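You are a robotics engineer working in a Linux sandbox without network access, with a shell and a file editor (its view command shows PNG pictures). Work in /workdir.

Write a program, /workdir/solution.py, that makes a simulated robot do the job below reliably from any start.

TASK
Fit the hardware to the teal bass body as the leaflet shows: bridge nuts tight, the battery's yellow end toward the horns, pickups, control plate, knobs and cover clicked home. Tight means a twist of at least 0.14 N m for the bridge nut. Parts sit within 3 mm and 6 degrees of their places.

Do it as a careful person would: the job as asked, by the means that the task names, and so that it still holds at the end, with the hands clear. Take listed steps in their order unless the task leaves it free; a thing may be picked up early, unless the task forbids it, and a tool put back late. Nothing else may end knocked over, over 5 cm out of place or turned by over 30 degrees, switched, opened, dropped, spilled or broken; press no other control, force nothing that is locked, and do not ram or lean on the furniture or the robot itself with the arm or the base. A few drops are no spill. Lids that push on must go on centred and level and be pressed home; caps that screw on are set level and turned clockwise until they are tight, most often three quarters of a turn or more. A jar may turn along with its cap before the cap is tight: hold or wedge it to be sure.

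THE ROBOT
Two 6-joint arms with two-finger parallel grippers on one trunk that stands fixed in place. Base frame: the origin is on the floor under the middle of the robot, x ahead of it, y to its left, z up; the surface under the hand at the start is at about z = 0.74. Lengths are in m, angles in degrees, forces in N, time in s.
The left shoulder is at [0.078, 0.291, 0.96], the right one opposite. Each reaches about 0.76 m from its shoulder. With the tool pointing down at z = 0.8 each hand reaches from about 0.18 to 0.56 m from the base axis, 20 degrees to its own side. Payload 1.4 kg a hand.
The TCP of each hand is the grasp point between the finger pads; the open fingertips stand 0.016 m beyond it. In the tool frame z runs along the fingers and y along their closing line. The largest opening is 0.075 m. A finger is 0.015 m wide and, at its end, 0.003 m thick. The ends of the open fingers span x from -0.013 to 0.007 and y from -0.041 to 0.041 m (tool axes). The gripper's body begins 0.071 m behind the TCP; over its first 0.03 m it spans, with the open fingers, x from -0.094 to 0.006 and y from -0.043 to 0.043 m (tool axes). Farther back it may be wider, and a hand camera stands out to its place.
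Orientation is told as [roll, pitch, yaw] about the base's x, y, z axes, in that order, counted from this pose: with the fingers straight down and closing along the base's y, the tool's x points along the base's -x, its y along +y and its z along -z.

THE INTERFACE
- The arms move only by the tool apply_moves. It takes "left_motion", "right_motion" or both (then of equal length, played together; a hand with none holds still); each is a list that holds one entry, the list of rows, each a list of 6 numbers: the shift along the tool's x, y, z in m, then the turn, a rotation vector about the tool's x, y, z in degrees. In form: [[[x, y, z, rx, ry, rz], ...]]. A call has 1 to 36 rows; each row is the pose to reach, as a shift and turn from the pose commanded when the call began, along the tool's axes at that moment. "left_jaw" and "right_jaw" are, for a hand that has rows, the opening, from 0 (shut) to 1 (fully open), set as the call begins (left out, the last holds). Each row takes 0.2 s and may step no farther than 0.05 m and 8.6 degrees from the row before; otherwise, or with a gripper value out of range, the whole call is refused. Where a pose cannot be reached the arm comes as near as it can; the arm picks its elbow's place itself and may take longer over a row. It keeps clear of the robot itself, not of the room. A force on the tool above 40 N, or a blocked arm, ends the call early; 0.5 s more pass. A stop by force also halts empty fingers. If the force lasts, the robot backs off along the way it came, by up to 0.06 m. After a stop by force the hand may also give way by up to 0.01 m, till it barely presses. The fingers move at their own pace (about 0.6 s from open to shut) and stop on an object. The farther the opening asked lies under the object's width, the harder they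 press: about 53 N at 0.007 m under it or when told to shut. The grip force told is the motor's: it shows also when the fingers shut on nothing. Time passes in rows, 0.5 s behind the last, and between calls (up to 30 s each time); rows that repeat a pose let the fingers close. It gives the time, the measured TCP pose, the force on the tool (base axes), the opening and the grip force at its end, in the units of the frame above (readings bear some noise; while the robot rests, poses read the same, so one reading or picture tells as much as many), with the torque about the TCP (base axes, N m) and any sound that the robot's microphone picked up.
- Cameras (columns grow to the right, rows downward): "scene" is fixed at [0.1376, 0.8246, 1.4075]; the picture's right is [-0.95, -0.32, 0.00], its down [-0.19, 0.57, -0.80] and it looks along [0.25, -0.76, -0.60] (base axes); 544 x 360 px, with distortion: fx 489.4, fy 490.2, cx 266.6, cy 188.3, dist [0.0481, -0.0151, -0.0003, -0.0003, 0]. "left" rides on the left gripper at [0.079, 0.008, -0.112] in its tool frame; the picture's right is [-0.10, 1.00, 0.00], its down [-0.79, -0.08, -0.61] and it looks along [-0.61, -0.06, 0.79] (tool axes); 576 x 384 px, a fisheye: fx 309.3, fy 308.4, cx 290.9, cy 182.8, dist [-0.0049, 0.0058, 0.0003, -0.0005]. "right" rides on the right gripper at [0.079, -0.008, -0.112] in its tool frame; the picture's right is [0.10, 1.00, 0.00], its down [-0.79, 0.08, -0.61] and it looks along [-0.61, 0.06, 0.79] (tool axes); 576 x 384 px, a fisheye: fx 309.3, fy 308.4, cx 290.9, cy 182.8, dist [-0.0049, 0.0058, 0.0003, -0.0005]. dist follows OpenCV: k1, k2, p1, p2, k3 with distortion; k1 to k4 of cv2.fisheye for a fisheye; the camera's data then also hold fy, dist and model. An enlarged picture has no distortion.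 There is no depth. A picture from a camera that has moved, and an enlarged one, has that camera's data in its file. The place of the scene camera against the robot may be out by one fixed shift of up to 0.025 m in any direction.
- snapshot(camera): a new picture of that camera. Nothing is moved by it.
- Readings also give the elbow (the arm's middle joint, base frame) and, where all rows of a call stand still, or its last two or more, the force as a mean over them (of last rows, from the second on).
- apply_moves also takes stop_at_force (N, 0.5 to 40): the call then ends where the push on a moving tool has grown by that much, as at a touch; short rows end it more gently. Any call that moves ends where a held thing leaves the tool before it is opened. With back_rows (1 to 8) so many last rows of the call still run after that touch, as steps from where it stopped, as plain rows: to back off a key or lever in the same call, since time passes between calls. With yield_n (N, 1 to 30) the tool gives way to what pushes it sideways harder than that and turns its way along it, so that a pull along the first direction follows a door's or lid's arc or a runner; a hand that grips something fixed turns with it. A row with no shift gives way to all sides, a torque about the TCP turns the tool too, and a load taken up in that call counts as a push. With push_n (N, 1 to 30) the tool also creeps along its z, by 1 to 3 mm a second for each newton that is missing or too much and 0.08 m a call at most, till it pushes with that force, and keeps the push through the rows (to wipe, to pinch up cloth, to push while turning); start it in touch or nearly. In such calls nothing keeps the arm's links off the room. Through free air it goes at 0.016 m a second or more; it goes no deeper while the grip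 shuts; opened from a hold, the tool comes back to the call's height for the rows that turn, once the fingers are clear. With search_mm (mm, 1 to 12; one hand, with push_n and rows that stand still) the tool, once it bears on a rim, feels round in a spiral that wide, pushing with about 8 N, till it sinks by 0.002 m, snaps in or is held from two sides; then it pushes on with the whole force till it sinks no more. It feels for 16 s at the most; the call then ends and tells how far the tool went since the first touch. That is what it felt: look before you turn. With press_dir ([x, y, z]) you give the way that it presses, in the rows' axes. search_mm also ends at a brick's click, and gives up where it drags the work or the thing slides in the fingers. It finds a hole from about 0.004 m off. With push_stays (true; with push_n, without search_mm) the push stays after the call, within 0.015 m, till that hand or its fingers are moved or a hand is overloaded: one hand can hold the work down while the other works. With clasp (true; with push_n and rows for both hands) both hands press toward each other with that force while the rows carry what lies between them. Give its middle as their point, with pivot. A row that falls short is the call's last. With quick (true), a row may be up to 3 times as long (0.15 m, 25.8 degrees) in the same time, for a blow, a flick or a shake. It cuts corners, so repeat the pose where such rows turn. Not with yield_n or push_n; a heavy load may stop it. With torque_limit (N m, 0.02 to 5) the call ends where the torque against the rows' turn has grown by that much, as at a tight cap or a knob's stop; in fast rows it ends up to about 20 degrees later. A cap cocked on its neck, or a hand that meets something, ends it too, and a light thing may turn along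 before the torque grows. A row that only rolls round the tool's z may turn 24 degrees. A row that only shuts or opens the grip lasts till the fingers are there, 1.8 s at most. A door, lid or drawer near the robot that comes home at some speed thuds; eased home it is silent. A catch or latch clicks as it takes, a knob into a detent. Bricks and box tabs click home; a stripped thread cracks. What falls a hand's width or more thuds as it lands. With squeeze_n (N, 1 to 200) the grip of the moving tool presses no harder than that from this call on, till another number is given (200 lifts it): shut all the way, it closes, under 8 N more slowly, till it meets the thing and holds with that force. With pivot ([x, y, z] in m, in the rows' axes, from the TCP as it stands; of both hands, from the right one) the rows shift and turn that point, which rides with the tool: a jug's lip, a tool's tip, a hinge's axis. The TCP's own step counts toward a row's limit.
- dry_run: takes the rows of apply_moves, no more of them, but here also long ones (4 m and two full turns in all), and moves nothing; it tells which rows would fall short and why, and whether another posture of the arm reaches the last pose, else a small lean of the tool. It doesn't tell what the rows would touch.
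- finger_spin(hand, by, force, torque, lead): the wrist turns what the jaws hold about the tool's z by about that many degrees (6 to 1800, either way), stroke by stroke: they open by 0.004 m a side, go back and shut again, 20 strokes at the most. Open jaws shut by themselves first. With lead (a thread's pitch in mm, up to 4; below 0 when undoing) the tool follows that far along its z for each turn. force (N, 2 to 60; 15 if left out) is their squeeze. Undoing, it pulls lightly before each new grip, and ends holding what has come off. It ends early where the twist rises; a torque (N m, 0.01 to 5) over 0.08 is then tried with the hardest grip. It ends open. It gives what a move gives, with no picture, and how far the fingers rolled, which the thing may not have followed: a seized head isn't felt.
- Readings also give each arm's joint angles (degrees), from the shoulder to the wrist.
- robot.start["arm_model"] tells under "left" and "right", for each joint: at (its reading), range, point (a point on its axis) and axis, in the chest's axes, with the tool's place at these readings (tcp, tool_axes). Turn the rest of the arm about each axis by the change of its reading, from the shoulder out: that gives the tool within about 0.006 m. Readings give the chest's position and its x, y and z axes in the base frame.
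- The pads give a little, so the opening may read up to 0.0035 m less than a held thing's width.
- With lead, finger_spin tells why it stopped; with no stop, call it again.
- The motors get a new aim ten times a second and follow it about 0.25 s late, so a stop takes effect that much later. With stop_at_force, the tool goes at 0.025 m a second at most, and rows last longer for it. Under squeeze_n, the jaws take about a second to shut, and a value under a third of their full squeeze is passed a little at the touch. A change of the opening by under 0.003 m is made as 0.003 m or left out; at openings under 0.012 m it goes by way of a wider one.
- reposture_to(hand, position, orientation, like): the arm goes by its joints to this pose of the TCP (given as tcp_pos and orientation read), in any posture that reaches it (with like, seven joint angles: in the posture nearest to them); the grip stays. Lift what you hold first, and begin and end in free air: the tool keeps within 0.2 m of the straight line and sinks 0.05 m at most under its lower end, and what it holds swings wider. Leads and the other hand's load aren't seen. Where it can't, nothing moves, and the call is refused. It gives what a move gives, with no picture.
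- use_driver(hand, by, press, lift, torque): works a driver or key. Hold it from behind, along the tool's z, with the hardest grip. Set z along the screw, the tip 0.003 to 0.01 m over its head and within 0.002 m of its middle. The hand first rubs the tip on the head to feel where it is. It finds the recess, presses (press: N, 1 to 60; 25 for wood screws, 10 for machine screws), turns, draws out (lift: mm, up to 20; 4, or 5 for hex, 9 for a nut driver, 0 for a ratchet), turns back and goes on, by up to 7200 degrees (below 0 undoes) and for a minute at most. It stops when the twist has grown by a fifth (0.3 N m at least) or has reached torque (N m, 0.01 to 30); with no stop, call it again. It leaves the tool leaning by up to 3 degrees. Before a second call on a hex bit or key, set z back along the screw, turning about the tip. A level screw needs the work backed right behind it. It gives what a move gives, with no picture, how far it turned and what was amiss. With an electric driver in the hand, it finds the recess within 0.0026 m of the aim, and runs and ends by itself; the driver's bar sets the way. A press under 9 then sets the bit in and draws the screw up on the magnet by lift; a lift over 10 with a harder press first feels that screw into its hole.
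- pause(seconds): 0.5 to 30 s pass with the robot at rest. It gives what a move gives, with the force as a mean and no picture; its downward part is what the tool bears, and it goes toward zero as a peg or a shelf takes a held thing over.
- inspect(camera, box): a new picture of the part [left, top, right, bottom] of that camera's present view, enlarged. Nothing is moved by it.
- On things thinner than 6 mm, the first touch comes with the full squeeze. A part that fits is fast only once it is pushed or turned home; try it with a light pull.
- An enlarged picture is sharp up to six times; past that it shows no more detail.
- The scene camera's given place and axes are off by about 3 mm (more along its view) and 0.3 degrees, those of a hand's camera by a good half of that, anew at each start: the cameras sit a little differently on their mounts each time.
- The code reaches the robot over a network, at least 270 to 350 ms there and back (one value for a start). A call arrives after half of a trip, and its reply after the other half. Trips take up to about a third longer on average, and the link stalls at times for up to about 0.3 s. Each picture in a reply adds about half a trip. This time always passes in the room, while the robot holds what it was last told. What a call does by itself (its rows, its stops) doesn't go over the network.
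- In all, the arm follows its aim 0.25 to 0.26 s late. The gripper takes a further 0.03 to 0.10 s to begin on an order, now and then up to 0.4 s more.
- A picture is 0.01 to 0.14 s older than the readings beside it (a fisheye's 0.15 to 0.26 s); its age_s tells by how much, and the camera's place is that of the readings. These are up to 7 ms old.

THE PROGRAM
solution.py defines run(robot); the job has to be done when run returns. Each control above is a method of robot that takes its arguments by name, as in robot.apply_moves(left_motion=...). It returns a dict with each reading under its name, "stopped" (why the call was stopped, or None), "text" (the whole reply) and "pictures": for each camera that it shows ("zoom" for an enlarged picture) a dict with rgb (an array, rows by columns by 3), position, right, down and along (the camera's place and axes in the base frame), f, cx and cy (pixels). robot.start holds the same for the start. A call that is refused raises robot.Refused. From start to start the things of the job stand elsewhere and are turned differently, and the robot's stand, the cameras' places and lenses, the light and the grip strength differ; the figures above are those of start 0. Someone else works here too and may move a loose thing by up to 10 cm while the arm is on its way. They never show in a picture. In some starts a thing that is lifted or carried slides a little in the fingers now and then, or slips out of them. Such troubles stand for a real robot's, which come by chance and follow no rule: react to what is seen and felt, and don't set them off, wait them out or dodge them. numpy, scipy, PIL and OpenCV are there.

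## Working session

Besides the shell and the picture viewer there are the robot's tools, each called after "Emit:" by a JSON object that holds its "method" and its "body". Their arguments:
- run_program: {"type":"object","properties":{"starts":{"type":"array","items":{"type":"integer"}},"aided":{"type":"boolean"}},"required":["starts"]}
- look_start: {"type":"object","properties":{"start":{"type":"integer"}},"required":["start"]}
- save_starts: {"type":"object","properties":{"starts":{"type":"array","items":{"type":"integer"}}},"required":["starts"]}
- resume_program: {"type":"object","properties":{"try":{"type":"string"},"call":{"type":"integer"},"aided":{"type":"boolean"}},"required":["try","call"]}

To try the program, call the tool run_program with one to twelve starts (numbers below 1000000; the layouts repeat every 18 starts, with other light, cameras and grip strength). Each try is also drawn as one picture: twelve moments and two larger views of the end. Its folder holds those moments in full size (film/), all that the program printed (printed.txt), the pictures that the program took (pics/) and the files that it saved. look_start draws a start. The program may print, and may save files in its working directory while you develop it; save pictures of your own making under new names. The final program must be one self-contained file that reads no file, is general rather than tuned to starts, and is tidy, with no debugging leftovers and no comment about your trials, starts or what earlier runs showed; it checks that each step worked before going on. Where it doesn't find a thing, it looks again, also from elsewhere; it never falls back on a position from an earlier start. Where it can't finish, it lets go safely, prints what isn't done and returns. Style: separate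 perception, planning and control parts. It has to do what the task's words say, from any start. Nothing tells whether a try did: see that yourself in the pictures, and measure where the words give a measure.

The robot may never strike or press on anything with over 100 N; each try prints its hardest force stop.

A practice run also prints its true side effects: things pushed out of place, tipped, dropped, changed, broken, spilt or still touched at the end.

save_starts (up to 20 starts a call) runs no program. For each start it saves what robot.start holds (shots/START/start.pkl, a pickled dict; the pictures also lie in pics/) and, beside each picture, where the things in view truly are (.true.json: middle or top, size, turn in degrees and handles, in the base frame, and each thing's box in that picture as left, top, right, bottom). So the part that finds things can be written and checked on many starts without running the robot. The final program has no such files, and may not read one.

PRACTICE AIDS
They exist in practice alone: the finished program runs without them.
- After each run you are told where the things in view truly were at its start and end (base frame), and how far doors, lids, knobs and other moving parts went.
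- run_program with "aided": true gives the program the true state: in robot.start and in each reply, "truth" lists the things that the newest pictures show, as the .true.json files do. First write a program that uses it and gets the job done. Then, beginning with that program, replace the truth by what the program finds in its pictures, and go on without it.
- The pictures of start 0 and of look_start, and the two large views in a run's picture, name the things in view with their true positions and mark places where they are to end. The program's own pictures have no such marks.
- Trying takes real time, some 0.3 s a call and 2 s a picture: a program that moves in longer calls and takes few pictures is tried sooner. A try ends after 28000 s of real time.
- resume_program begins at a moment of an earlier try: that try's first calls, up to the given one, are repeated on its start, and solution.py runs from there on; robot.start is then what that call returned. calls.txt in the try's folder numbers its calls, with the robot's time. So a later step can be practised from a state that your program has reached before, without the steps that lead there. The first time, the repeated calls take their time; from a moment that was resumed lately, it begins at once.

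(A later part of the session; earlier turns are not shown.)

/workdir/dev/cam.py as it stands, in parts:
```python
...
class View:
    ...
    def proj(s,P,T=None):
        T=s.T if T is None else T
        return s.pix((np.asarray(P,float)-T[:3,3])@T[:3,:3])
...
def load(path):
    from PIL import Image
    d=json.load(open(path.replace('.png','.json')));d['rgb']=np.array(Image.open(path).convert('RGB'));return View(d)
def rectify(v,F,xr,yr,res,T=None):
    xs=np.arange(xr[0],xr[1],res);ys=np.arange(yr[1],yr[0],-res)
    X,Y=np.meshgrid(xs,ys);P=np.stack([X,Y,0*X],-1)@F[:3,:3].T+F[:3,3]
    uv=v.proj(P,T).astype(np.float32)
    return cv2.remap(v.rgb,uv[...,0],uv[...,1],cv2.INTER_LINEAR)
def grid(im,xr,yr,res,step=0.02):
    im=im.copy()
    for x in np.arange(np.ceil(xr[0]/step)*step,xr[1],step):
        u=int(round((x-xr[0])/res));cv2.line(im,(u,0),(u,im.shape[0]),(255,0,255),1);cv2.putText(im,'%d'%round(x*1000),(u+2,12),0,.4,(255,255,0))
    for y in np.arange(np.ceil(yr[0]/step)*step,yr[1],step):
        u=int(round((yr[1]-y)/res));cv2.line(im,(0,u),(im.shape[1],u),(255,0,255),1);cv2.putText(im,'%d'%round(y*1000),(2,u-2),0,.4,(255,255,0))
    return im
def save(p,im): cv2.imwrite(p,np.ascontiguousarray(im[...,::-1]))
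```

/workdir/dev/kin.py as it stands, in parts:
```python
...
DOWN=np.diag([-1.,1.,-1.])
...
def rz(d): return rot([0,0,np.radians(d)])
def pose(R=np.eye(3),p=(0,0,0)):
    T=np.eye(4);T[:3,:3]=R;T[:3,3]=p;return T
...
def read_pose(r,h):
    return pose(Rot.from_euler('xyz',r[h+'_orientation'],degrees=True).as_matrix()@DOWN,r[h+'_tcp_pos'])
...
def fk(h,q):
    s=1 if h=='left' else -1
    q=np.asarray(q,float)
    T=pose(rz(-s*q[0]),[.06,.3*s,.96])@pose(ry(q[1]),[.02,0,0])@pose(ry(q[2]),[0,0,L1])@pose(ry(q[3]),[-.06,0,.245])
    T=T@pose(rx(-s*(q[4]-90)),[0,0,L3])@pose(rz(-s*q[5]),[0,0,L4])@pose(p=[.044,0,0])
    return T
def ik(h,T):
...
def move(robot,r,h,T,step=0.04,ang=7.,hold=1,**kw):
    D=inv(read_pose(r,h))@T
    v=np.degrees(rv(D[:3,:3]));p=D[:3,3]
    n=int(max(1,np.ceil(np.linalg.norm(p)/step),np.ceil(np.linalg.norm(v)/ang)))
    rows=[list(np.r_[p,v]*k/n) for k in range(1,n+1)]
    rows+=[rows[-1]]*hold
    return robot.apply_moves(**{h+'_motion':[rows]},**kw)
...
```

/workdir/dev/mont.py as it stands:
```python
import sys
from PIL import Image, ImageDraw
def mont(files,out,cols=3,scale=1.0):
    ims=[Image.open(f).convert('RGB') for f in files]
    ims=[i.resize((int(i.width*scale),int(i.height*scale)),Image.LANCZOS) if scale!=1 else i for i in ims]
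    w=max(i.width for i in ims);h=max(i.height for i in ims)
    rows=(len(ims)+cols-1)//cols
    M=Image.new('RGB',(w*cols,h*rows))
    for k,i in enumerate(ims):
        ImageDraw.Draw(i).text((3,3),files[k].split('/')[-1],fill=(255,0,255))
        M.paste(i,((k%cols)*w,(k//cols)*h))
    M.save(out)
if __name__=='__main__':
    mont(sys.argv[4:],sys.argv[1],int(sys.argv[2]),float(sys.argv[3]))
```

View /tmp/p0.png

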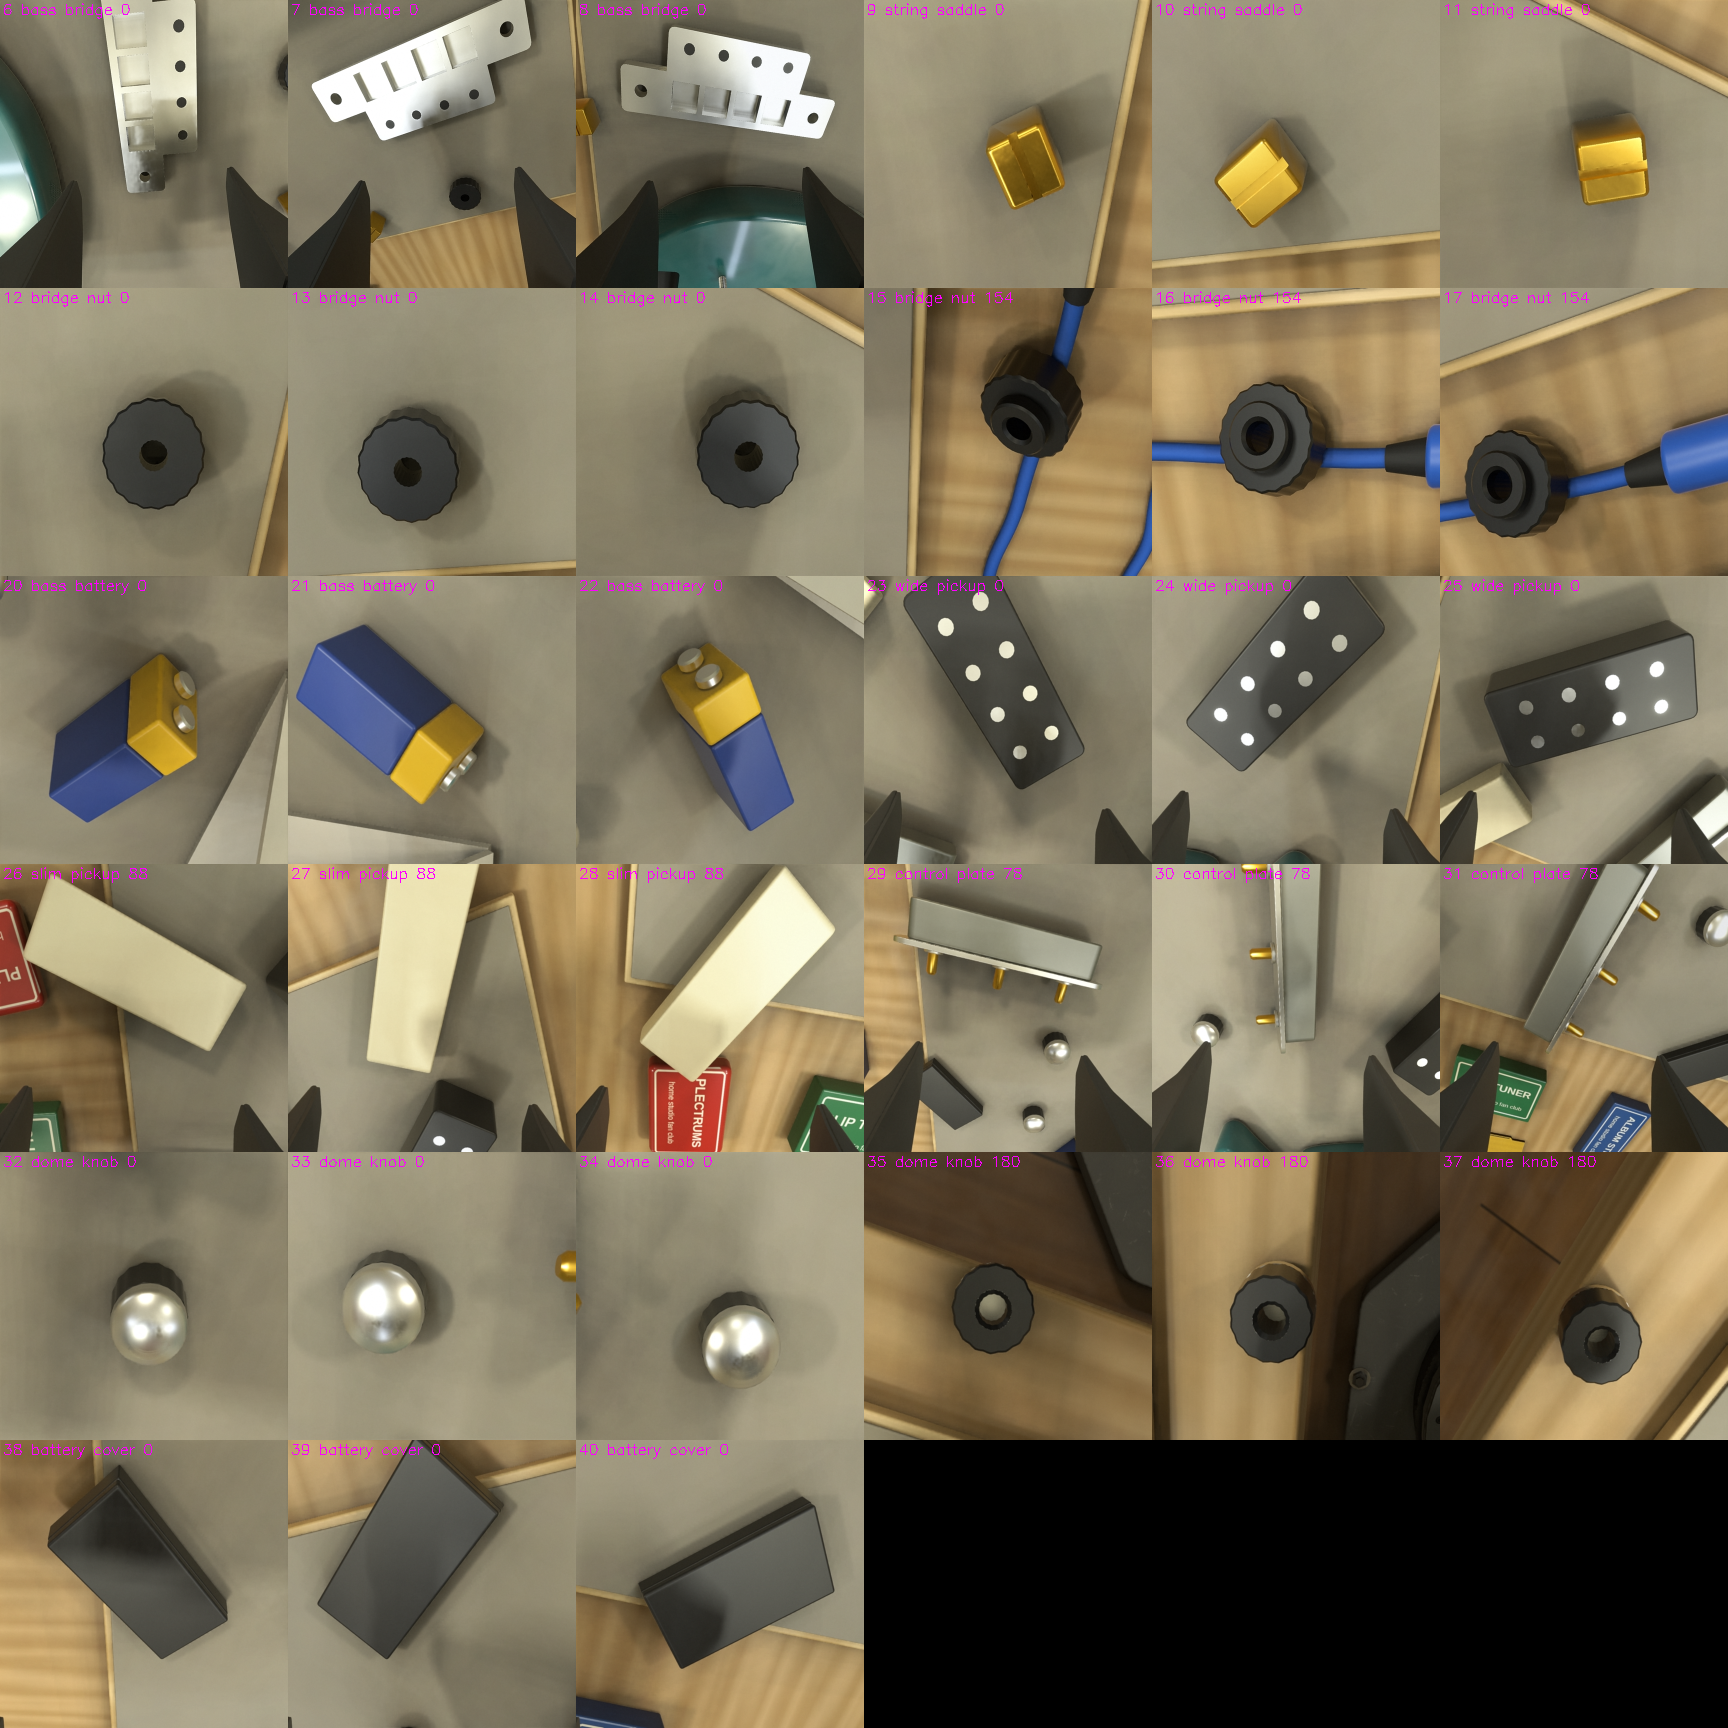

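View /tmp/p7.png

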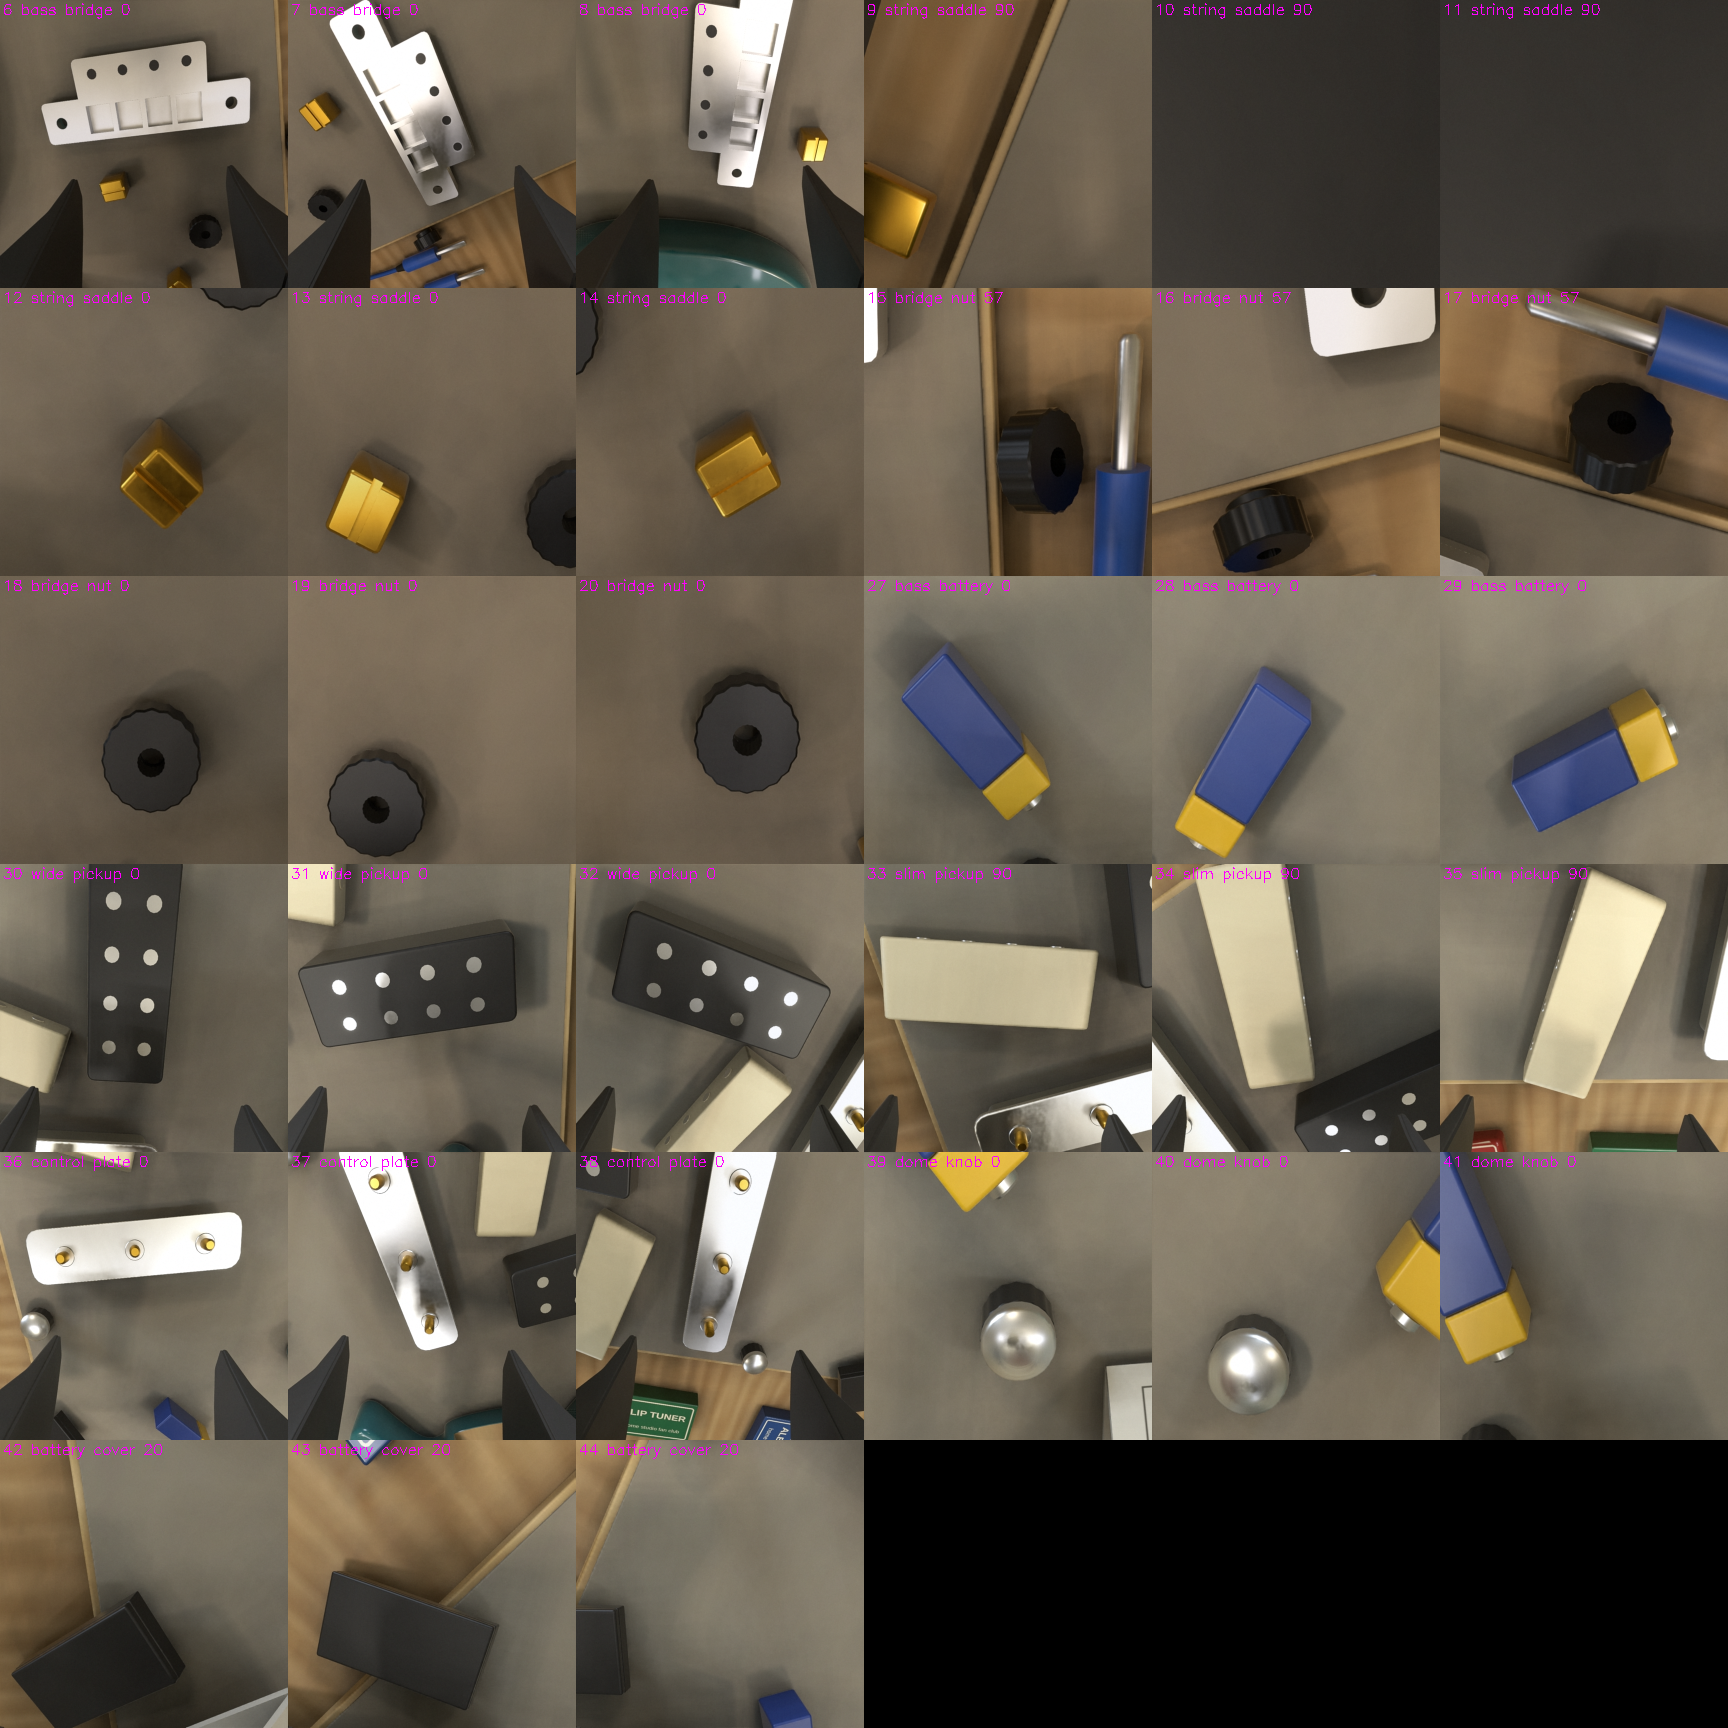

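```bash
cd /workdir
cat > solution.py <<'E'
import numpy as np, os, sys, time, pickle
sys.path.insert(0,'/workdir/dev')
from kin import *
from cam import View
def run(robot):
    r=robot.start; log=[]; t0=time.time()
    S=View(r['pictures']['scene'])
    h='right'
    def shot(tag,c,size):
        uv=S.proj(c);half=S.f[0]*size/np.linalg.norm(c-S.T[:3,3]);hv=np.array([half*1.5,half])
        uv=np.clip(uv,hv,[544,360]-hv)
        p=robot.inspect(camera='scene',box=[int(v) for v in np.r_[uv-hv,uv+hv]])['pictures']['zoom']
        log.append(dict(h=h,tag=tag,r={k:v for k,v in r.items() if k!='pictures'},pics=[p]))
    p=np.array([.33,-.36,.90]);d=p-S.T[:3,3];az=np.degrees(np.arctan2(d[1],d[0]))
    for yaw in(az-90,az,az-180):
        for jaw in(1,.0):
            r=move(robot,r,h,pose(rz(yaw)@DOWN,p),hold=4,right_jaw=jaw)
            A=read_pose(r,h)
            if jaw: shot('wide',(A@[-.02,0,-.12,1])[:3],.16)
            shot('tip',(A@[-.02,0,-.03,1])[:3],.06)
    r=move(robot,r,h,pose(DOWN,p),hold=4)
    for jaw in(1,.6,.3,0):
        r=robot.apply_moves(right_motion=[[[0]*6]*5],right_jaw=jaw)
        pics=[robot.snapshot(camera=h)['pictures'][h],robot.inspect(camera=h,box=[190,90,390,290])['pictures']['zoom']]
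        log.append(dict(h=h,tag='self',r={k:v for k,v in r.items() if k!='pictures'},pics=pics));print(jaw,r['right_width'],r['right_grasp_force'])
    pickle.dump(log,open('log.pkl','wb'));print(t0,time.time())
E
```

```text
(no output)
```

Emit:
{"method": "run_program", "body": {"starts": [7,9]}}

```text
start 7: the program ran to its end; ended at 37 s after 28 calls; force stops 0; side effects: none; picture: runs/008_start7/film.png
truly, at the start (base frame, m): bass body middle [0.343, -0.024, 0.782], turned -90.0 degrees; bass bridge middle [0.389, 0.278, 0.757], turned -6.0 degrees; string saddle middle [0.168, 0.158, 0.747], turned 90.0 degrees; string saddle middle [0.535, 0.273, 0.762], turned -147.0 degrees; string saddle middle [0.224, 0.387, 0.748], turned 48.0 degrees; string saddle middle [0.443, 0.245, 0.762], turned -90.0 degrees; bass battery middle [0.495, -0.303, 0.765], turned 43.0 degrees; wide pickup middle [0.263, -0.29, 0.768], turned -90.0 degrees; slim pickup middle [0.291, -0.366, 0.762], turned -24.0 degrees; bridge nut middle [0.444, 0.375, 0.751], turned -172.0 degrees; bridge nut middle [0.492, 0.301, 0.759], turned 168.0 degrees; control plate middle [0.36, -0.33, 0.77], turned -90.0 degrees; dome knob middle [0.548, -0.281, 0.761], turned 51.0 degrees; dome knob middle [0.561, -0.372, 0.761], turned 74.0 degrees; dome knob middle [0.402, -0.4, 0.761], turned -123.0 degrees; battery cover middle [0.502, -0.417, 0.758], turned 123.0 degrees
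truly, at the end (base frame, m): bass body middle [0.343, -0.024, 0.782], turned -90.0 degrees; bass bridge middle [0.389, 0.278, 0.757], turned -6.0 degrees; string saddle middle [0.168, 0.158, 0.747], turned 90.0 degrees; string saddle middle [0.535, 0.273, 0.762], turned -147.0 degrees; string saddle middle [0.224, 0.387, 0.748], turned 48.0 degrees; string saddle middle [0.443, 0.245, 0.762], turned -90.0 degrees; bass battery middle [0.495, -0.303, 0.765], turned 43.0 degrees; wide pickup middle [0.263, -0.29, 0.768], turned -90.0 degrees; slim pickup middle [0.291, -0.366, 0.762], turned -24.0 degrees; bridge nut middle [0.444, 0.375, 0.751], turned -172.0 degrees; bridge nut middle [0.492, 0.301, 0.759], turned 168.0 degrees; control plate middle [0.36, -0.33, 0.77], turned -90.0 degrees; dome knob middle [0.548, -0.281, 0.761], turned 51.0 degrees; dome knob middle [0.561, -0.372, 0.761], turned 74.0 degrees; dome knob middle [0.402, -0.4, 0.761], turned -123.0 degrees; battery cover middle [0.502, -0.417, 0.758], turned 123.0 degrees
1 0.0747 0.0
0.6 0.0446 0.0
0.3 0.0226 0.1
0 0.0 45.1
1798240962.1110506 1798240980.2459092

start 9: the program ran to its end; ended at 43 s after 28 calls; force stops 0; side effects: none; picture: runs/008_start9/film.png
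truly, at the start (base frame, m): bass body middle [0.393, -0.024, 0.782], turned -90.0 degrees; bass bridge middle [0.305, 0.275, 0.757], turned 87.0 degrees; string saddle middle [0.216, 0.075, 0.747], turned -87.0 degrees; string saddle middle [0.473, 0.301, 0.762], turned 168.0 degrees; string saddle middle [0.289, 0.338, 0.762], turned -146.0 degrees; string saddle middle [0.493, 0.245, 0.762], turned -90.0 degrees; bass battery middle [0.597, -0.287, 0.765], turned -134.0 degrees; wide pickup middle [0.313, -0.29, 0.768], turned -90.0 degrees; slim pickup middle [0.223, -0.22, 0.756], turned -178.0 degrees; bridge nut middle [0.289, 0.218, 0.759], turned -24.0 degrees; bridge nut middle [0.535, 0.277, 0.759], turned -177.0 degrees; control plate middle [0.41, -0.33, 0.77], turned -90.0 degrees; dome knob middle [0.525, -0.281, 0.761], turned 33.0 degrees; dome knob middle [0.242, -0.338, 0.761], turned -159.0 degrees; dome knob middle [0.282, -0.383, 0.761], turned 67.0 degrees; battery cover middle [0.607, -0.363, 0.758], turned -21.0 degrees
truly, at the end (base frame, m): bass body middle [0.393, -0.024, 0.782], turned -90.0 degrees; bass bridge middle [0.305, 0.275, 0.757], turned 87.0 degrees; string saddle middle [0.216, 0.075, 0.747], turned -87.0 degrees; string saddle middle [0.473, 0.301, 0.762], turned 168.0 degrees; string saddle middle [0.289, 0.338, 0.762], turned -146.0 degrees; string saddle middle [0.493, 0.245, 0.762], turned -90.0 degrees; bass battery middle [0.597, -0.287, 0.765], turned -134.0 degrees; wide pickup middle [0.313, -0.29, 0.768], turned -90.0 degrees; slim pickup middle [0.223, -0.22, 0.756], turned -178.0 degrees; bridge nut middle [0.289, 0.218, 0.759], turned -24.0 degrees; bridge nut middle [0.535, 0.277, 0.759], turned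 -177.0 degrees; control plate middle [0.41, -0.33, 0.77], turned -90.0 degrees; dome knob middle [0.525, -0.281, 0.761], turned 33.0 degrees; dome knob middle [0.242, -0.338, 0.761], turned -159.0 degrees; dome knob middle [0.282, -0.383, 0.761], turned 67.0 degrees; battery cover middle [0.607, -0.363, 0.758], turned -21.0 degrees
1 0.0749 0.1
0.6 0.0448 0.2
0.3 0.0227 0.1
0 0.0 41.8
1798240961.95655 1798240981.4751194
```

```bash
cd /workdir; tail -n 5 runs/008*/printed.txt; python3 dev/mont.py /tmp/a.png 3 1 $(ls runs/008_start7/pics/*zoom.png | sed -n '1,9p')
```

```text
==> runs/008_start7/printed.txt <==
1 0.0747 0.0
0.6 0.0446 0.0
0.3 0.0226 0.1
0 0.0 45.1
1798240962.1110506 1798240980.2459092

==> runs/008_start9/printed.txt <==
1 0.0749 0.1
0.6 0.0448 0.2
0.3 0.0227 0.1
0 0.0 41.8
1798240961.95655 1798240981.4751194
```

View /tmp/a.png

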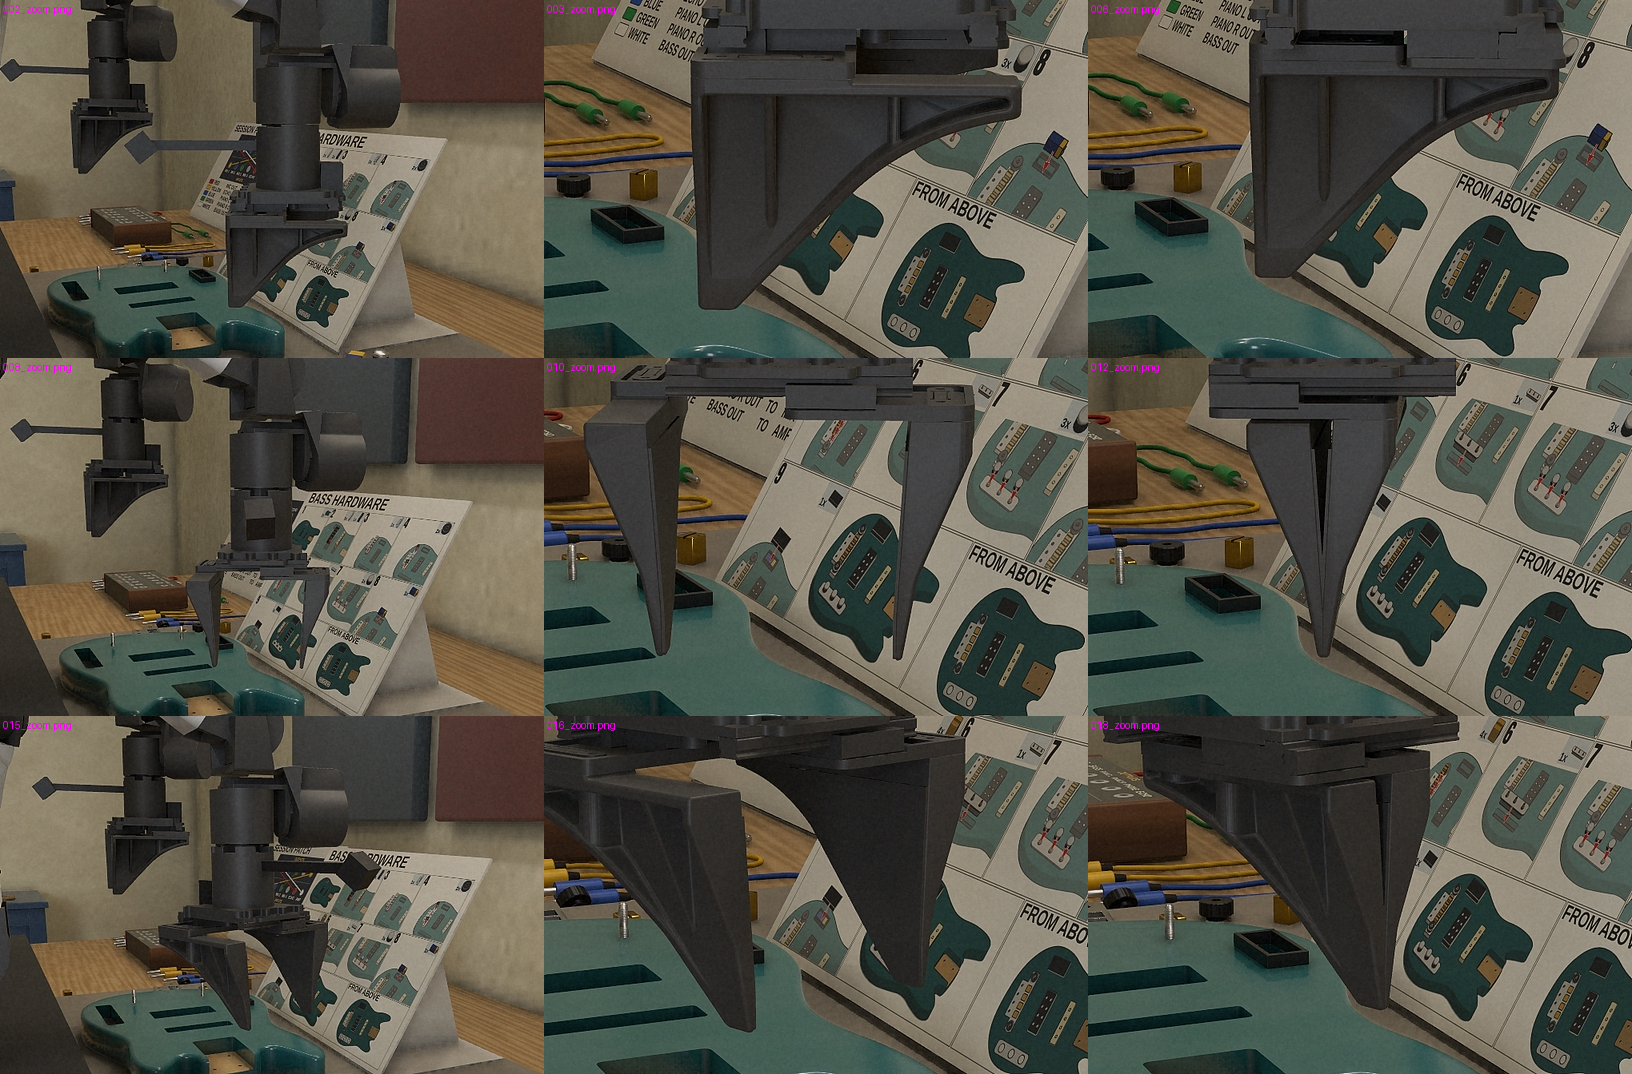

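```bash
cd /workdir/dev; python3 - <<'E'
import pickle
from cam import *
log=pickle.load(open('../runs/008_start7/log.pkl','rb'))
def plane(A,which,off=0):
    return A@(pose(np.array([[1,0,0],[0,0,-1],[0,1,0]]).T@np.eye(3),[0,off,0]) if which=='xz' else pose(np.array([[0,1,0],[0,0,-1],[-1,0,0]]).T,[off,0,0]))
ims=[]
for i,which,off,xr,yr,res in((0,'xz',0,(-.16,.14),(-.04,.26),.0005),(2,'xz',0,(-.11,.04),(-.04,.11),.00025),(3,'yz',0,(-.15,.15),(-.04,.26),.0005),(4,'yz',0,(-.075,.075),(-.04,.11),.00025),(5,'yz',0,(-.075,.075),(-.04,.11),.00025)):
    e=log[i];v=View(e['pics'][0]);A=read_pose(e['r'],'right');A=fk('right',ik('right',A)+[.2,0,.5,-2.2,1.5,0])
    im=rectify(v,plane(A,which,off),xr,yr,res);im=(255*(im/255)**.6).astype(np.uint8)
    ims.append(grid(im,xr,yr,res,.02 if res>.0003 else .01)[:600,:600])
e=log[-3];ims.append(cv2.resize((255*(e['pics'][1]['rgb']/255)**.6).astype(np.uint8),(600,600)))
save('/tmp/a.png',np.vstack([np.hstack(ims[:3]),np.hstack(ims[3:])]))
E
```

```text
(no output)
```

View /tmp/a.png

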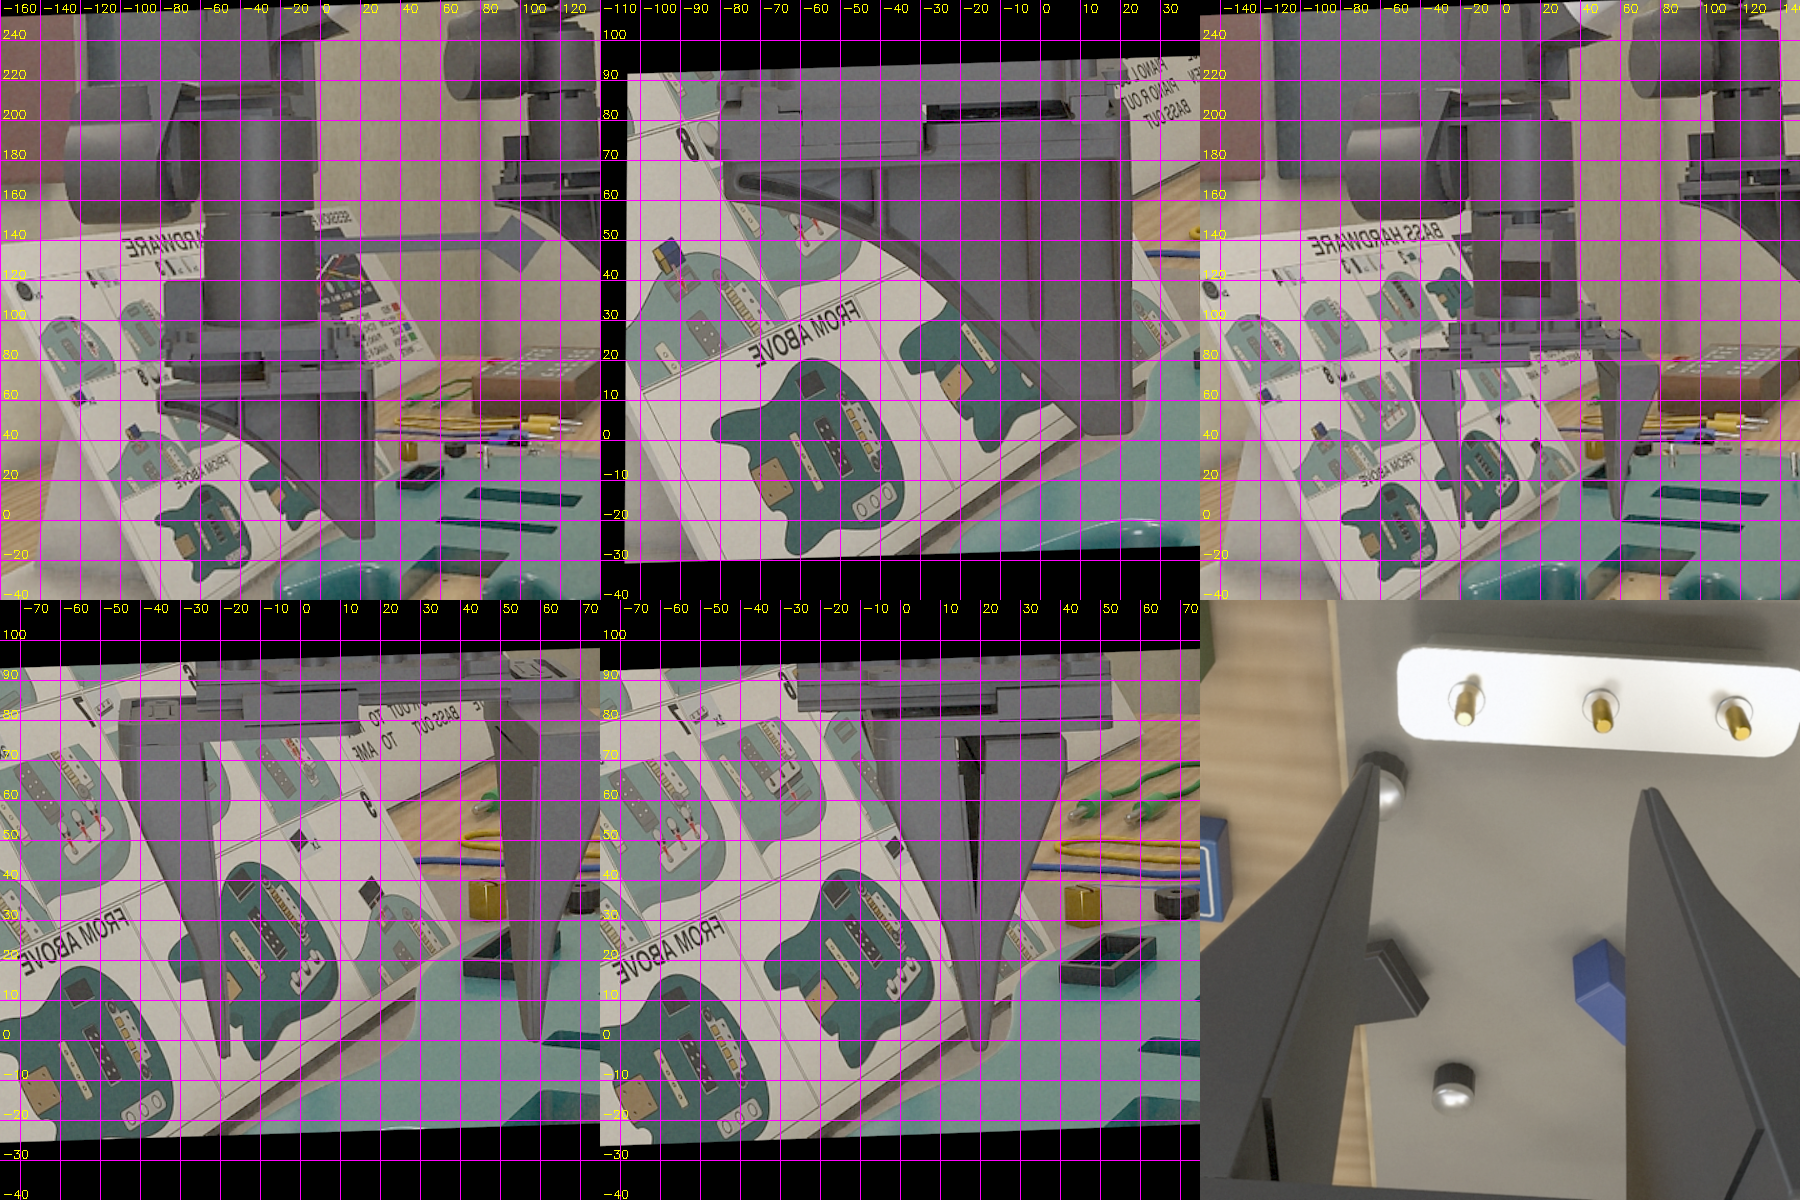

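```bash
cd /workdir/dev
python3 - <<'E'
import pickle,json
from cam import *
ims=[]
for s in (0,1,2,4,5,6,9,10,11,12,13,14):
    v=load(f'../shots/{s}/pics/000_scene.png')
    b=[t for t in json.load(open(f'../shots/{s}/pics/000_scene.true.json'))['things'] if t['name']=='bass body'][0]
    xr,yr,res=(-.55,.55),(-.33,.47),.002
    F=pose(rz(-90),[b['centre'][0],b['centre'][1],.752])
    im=grid(rectify(v,F,xr,yr,res),xr,yr,res,.1);cv2.putText(im,f"{s} {b['centre']} {b['yaw']}",(30,390),0,.6,(255,255,255),2);ims.append(im)
save('/tmp/a.png',np.vstack([np.hstack(ims[i:i+3]) for i in range(0,12,3)]))
E
```

```text
(no output)
```

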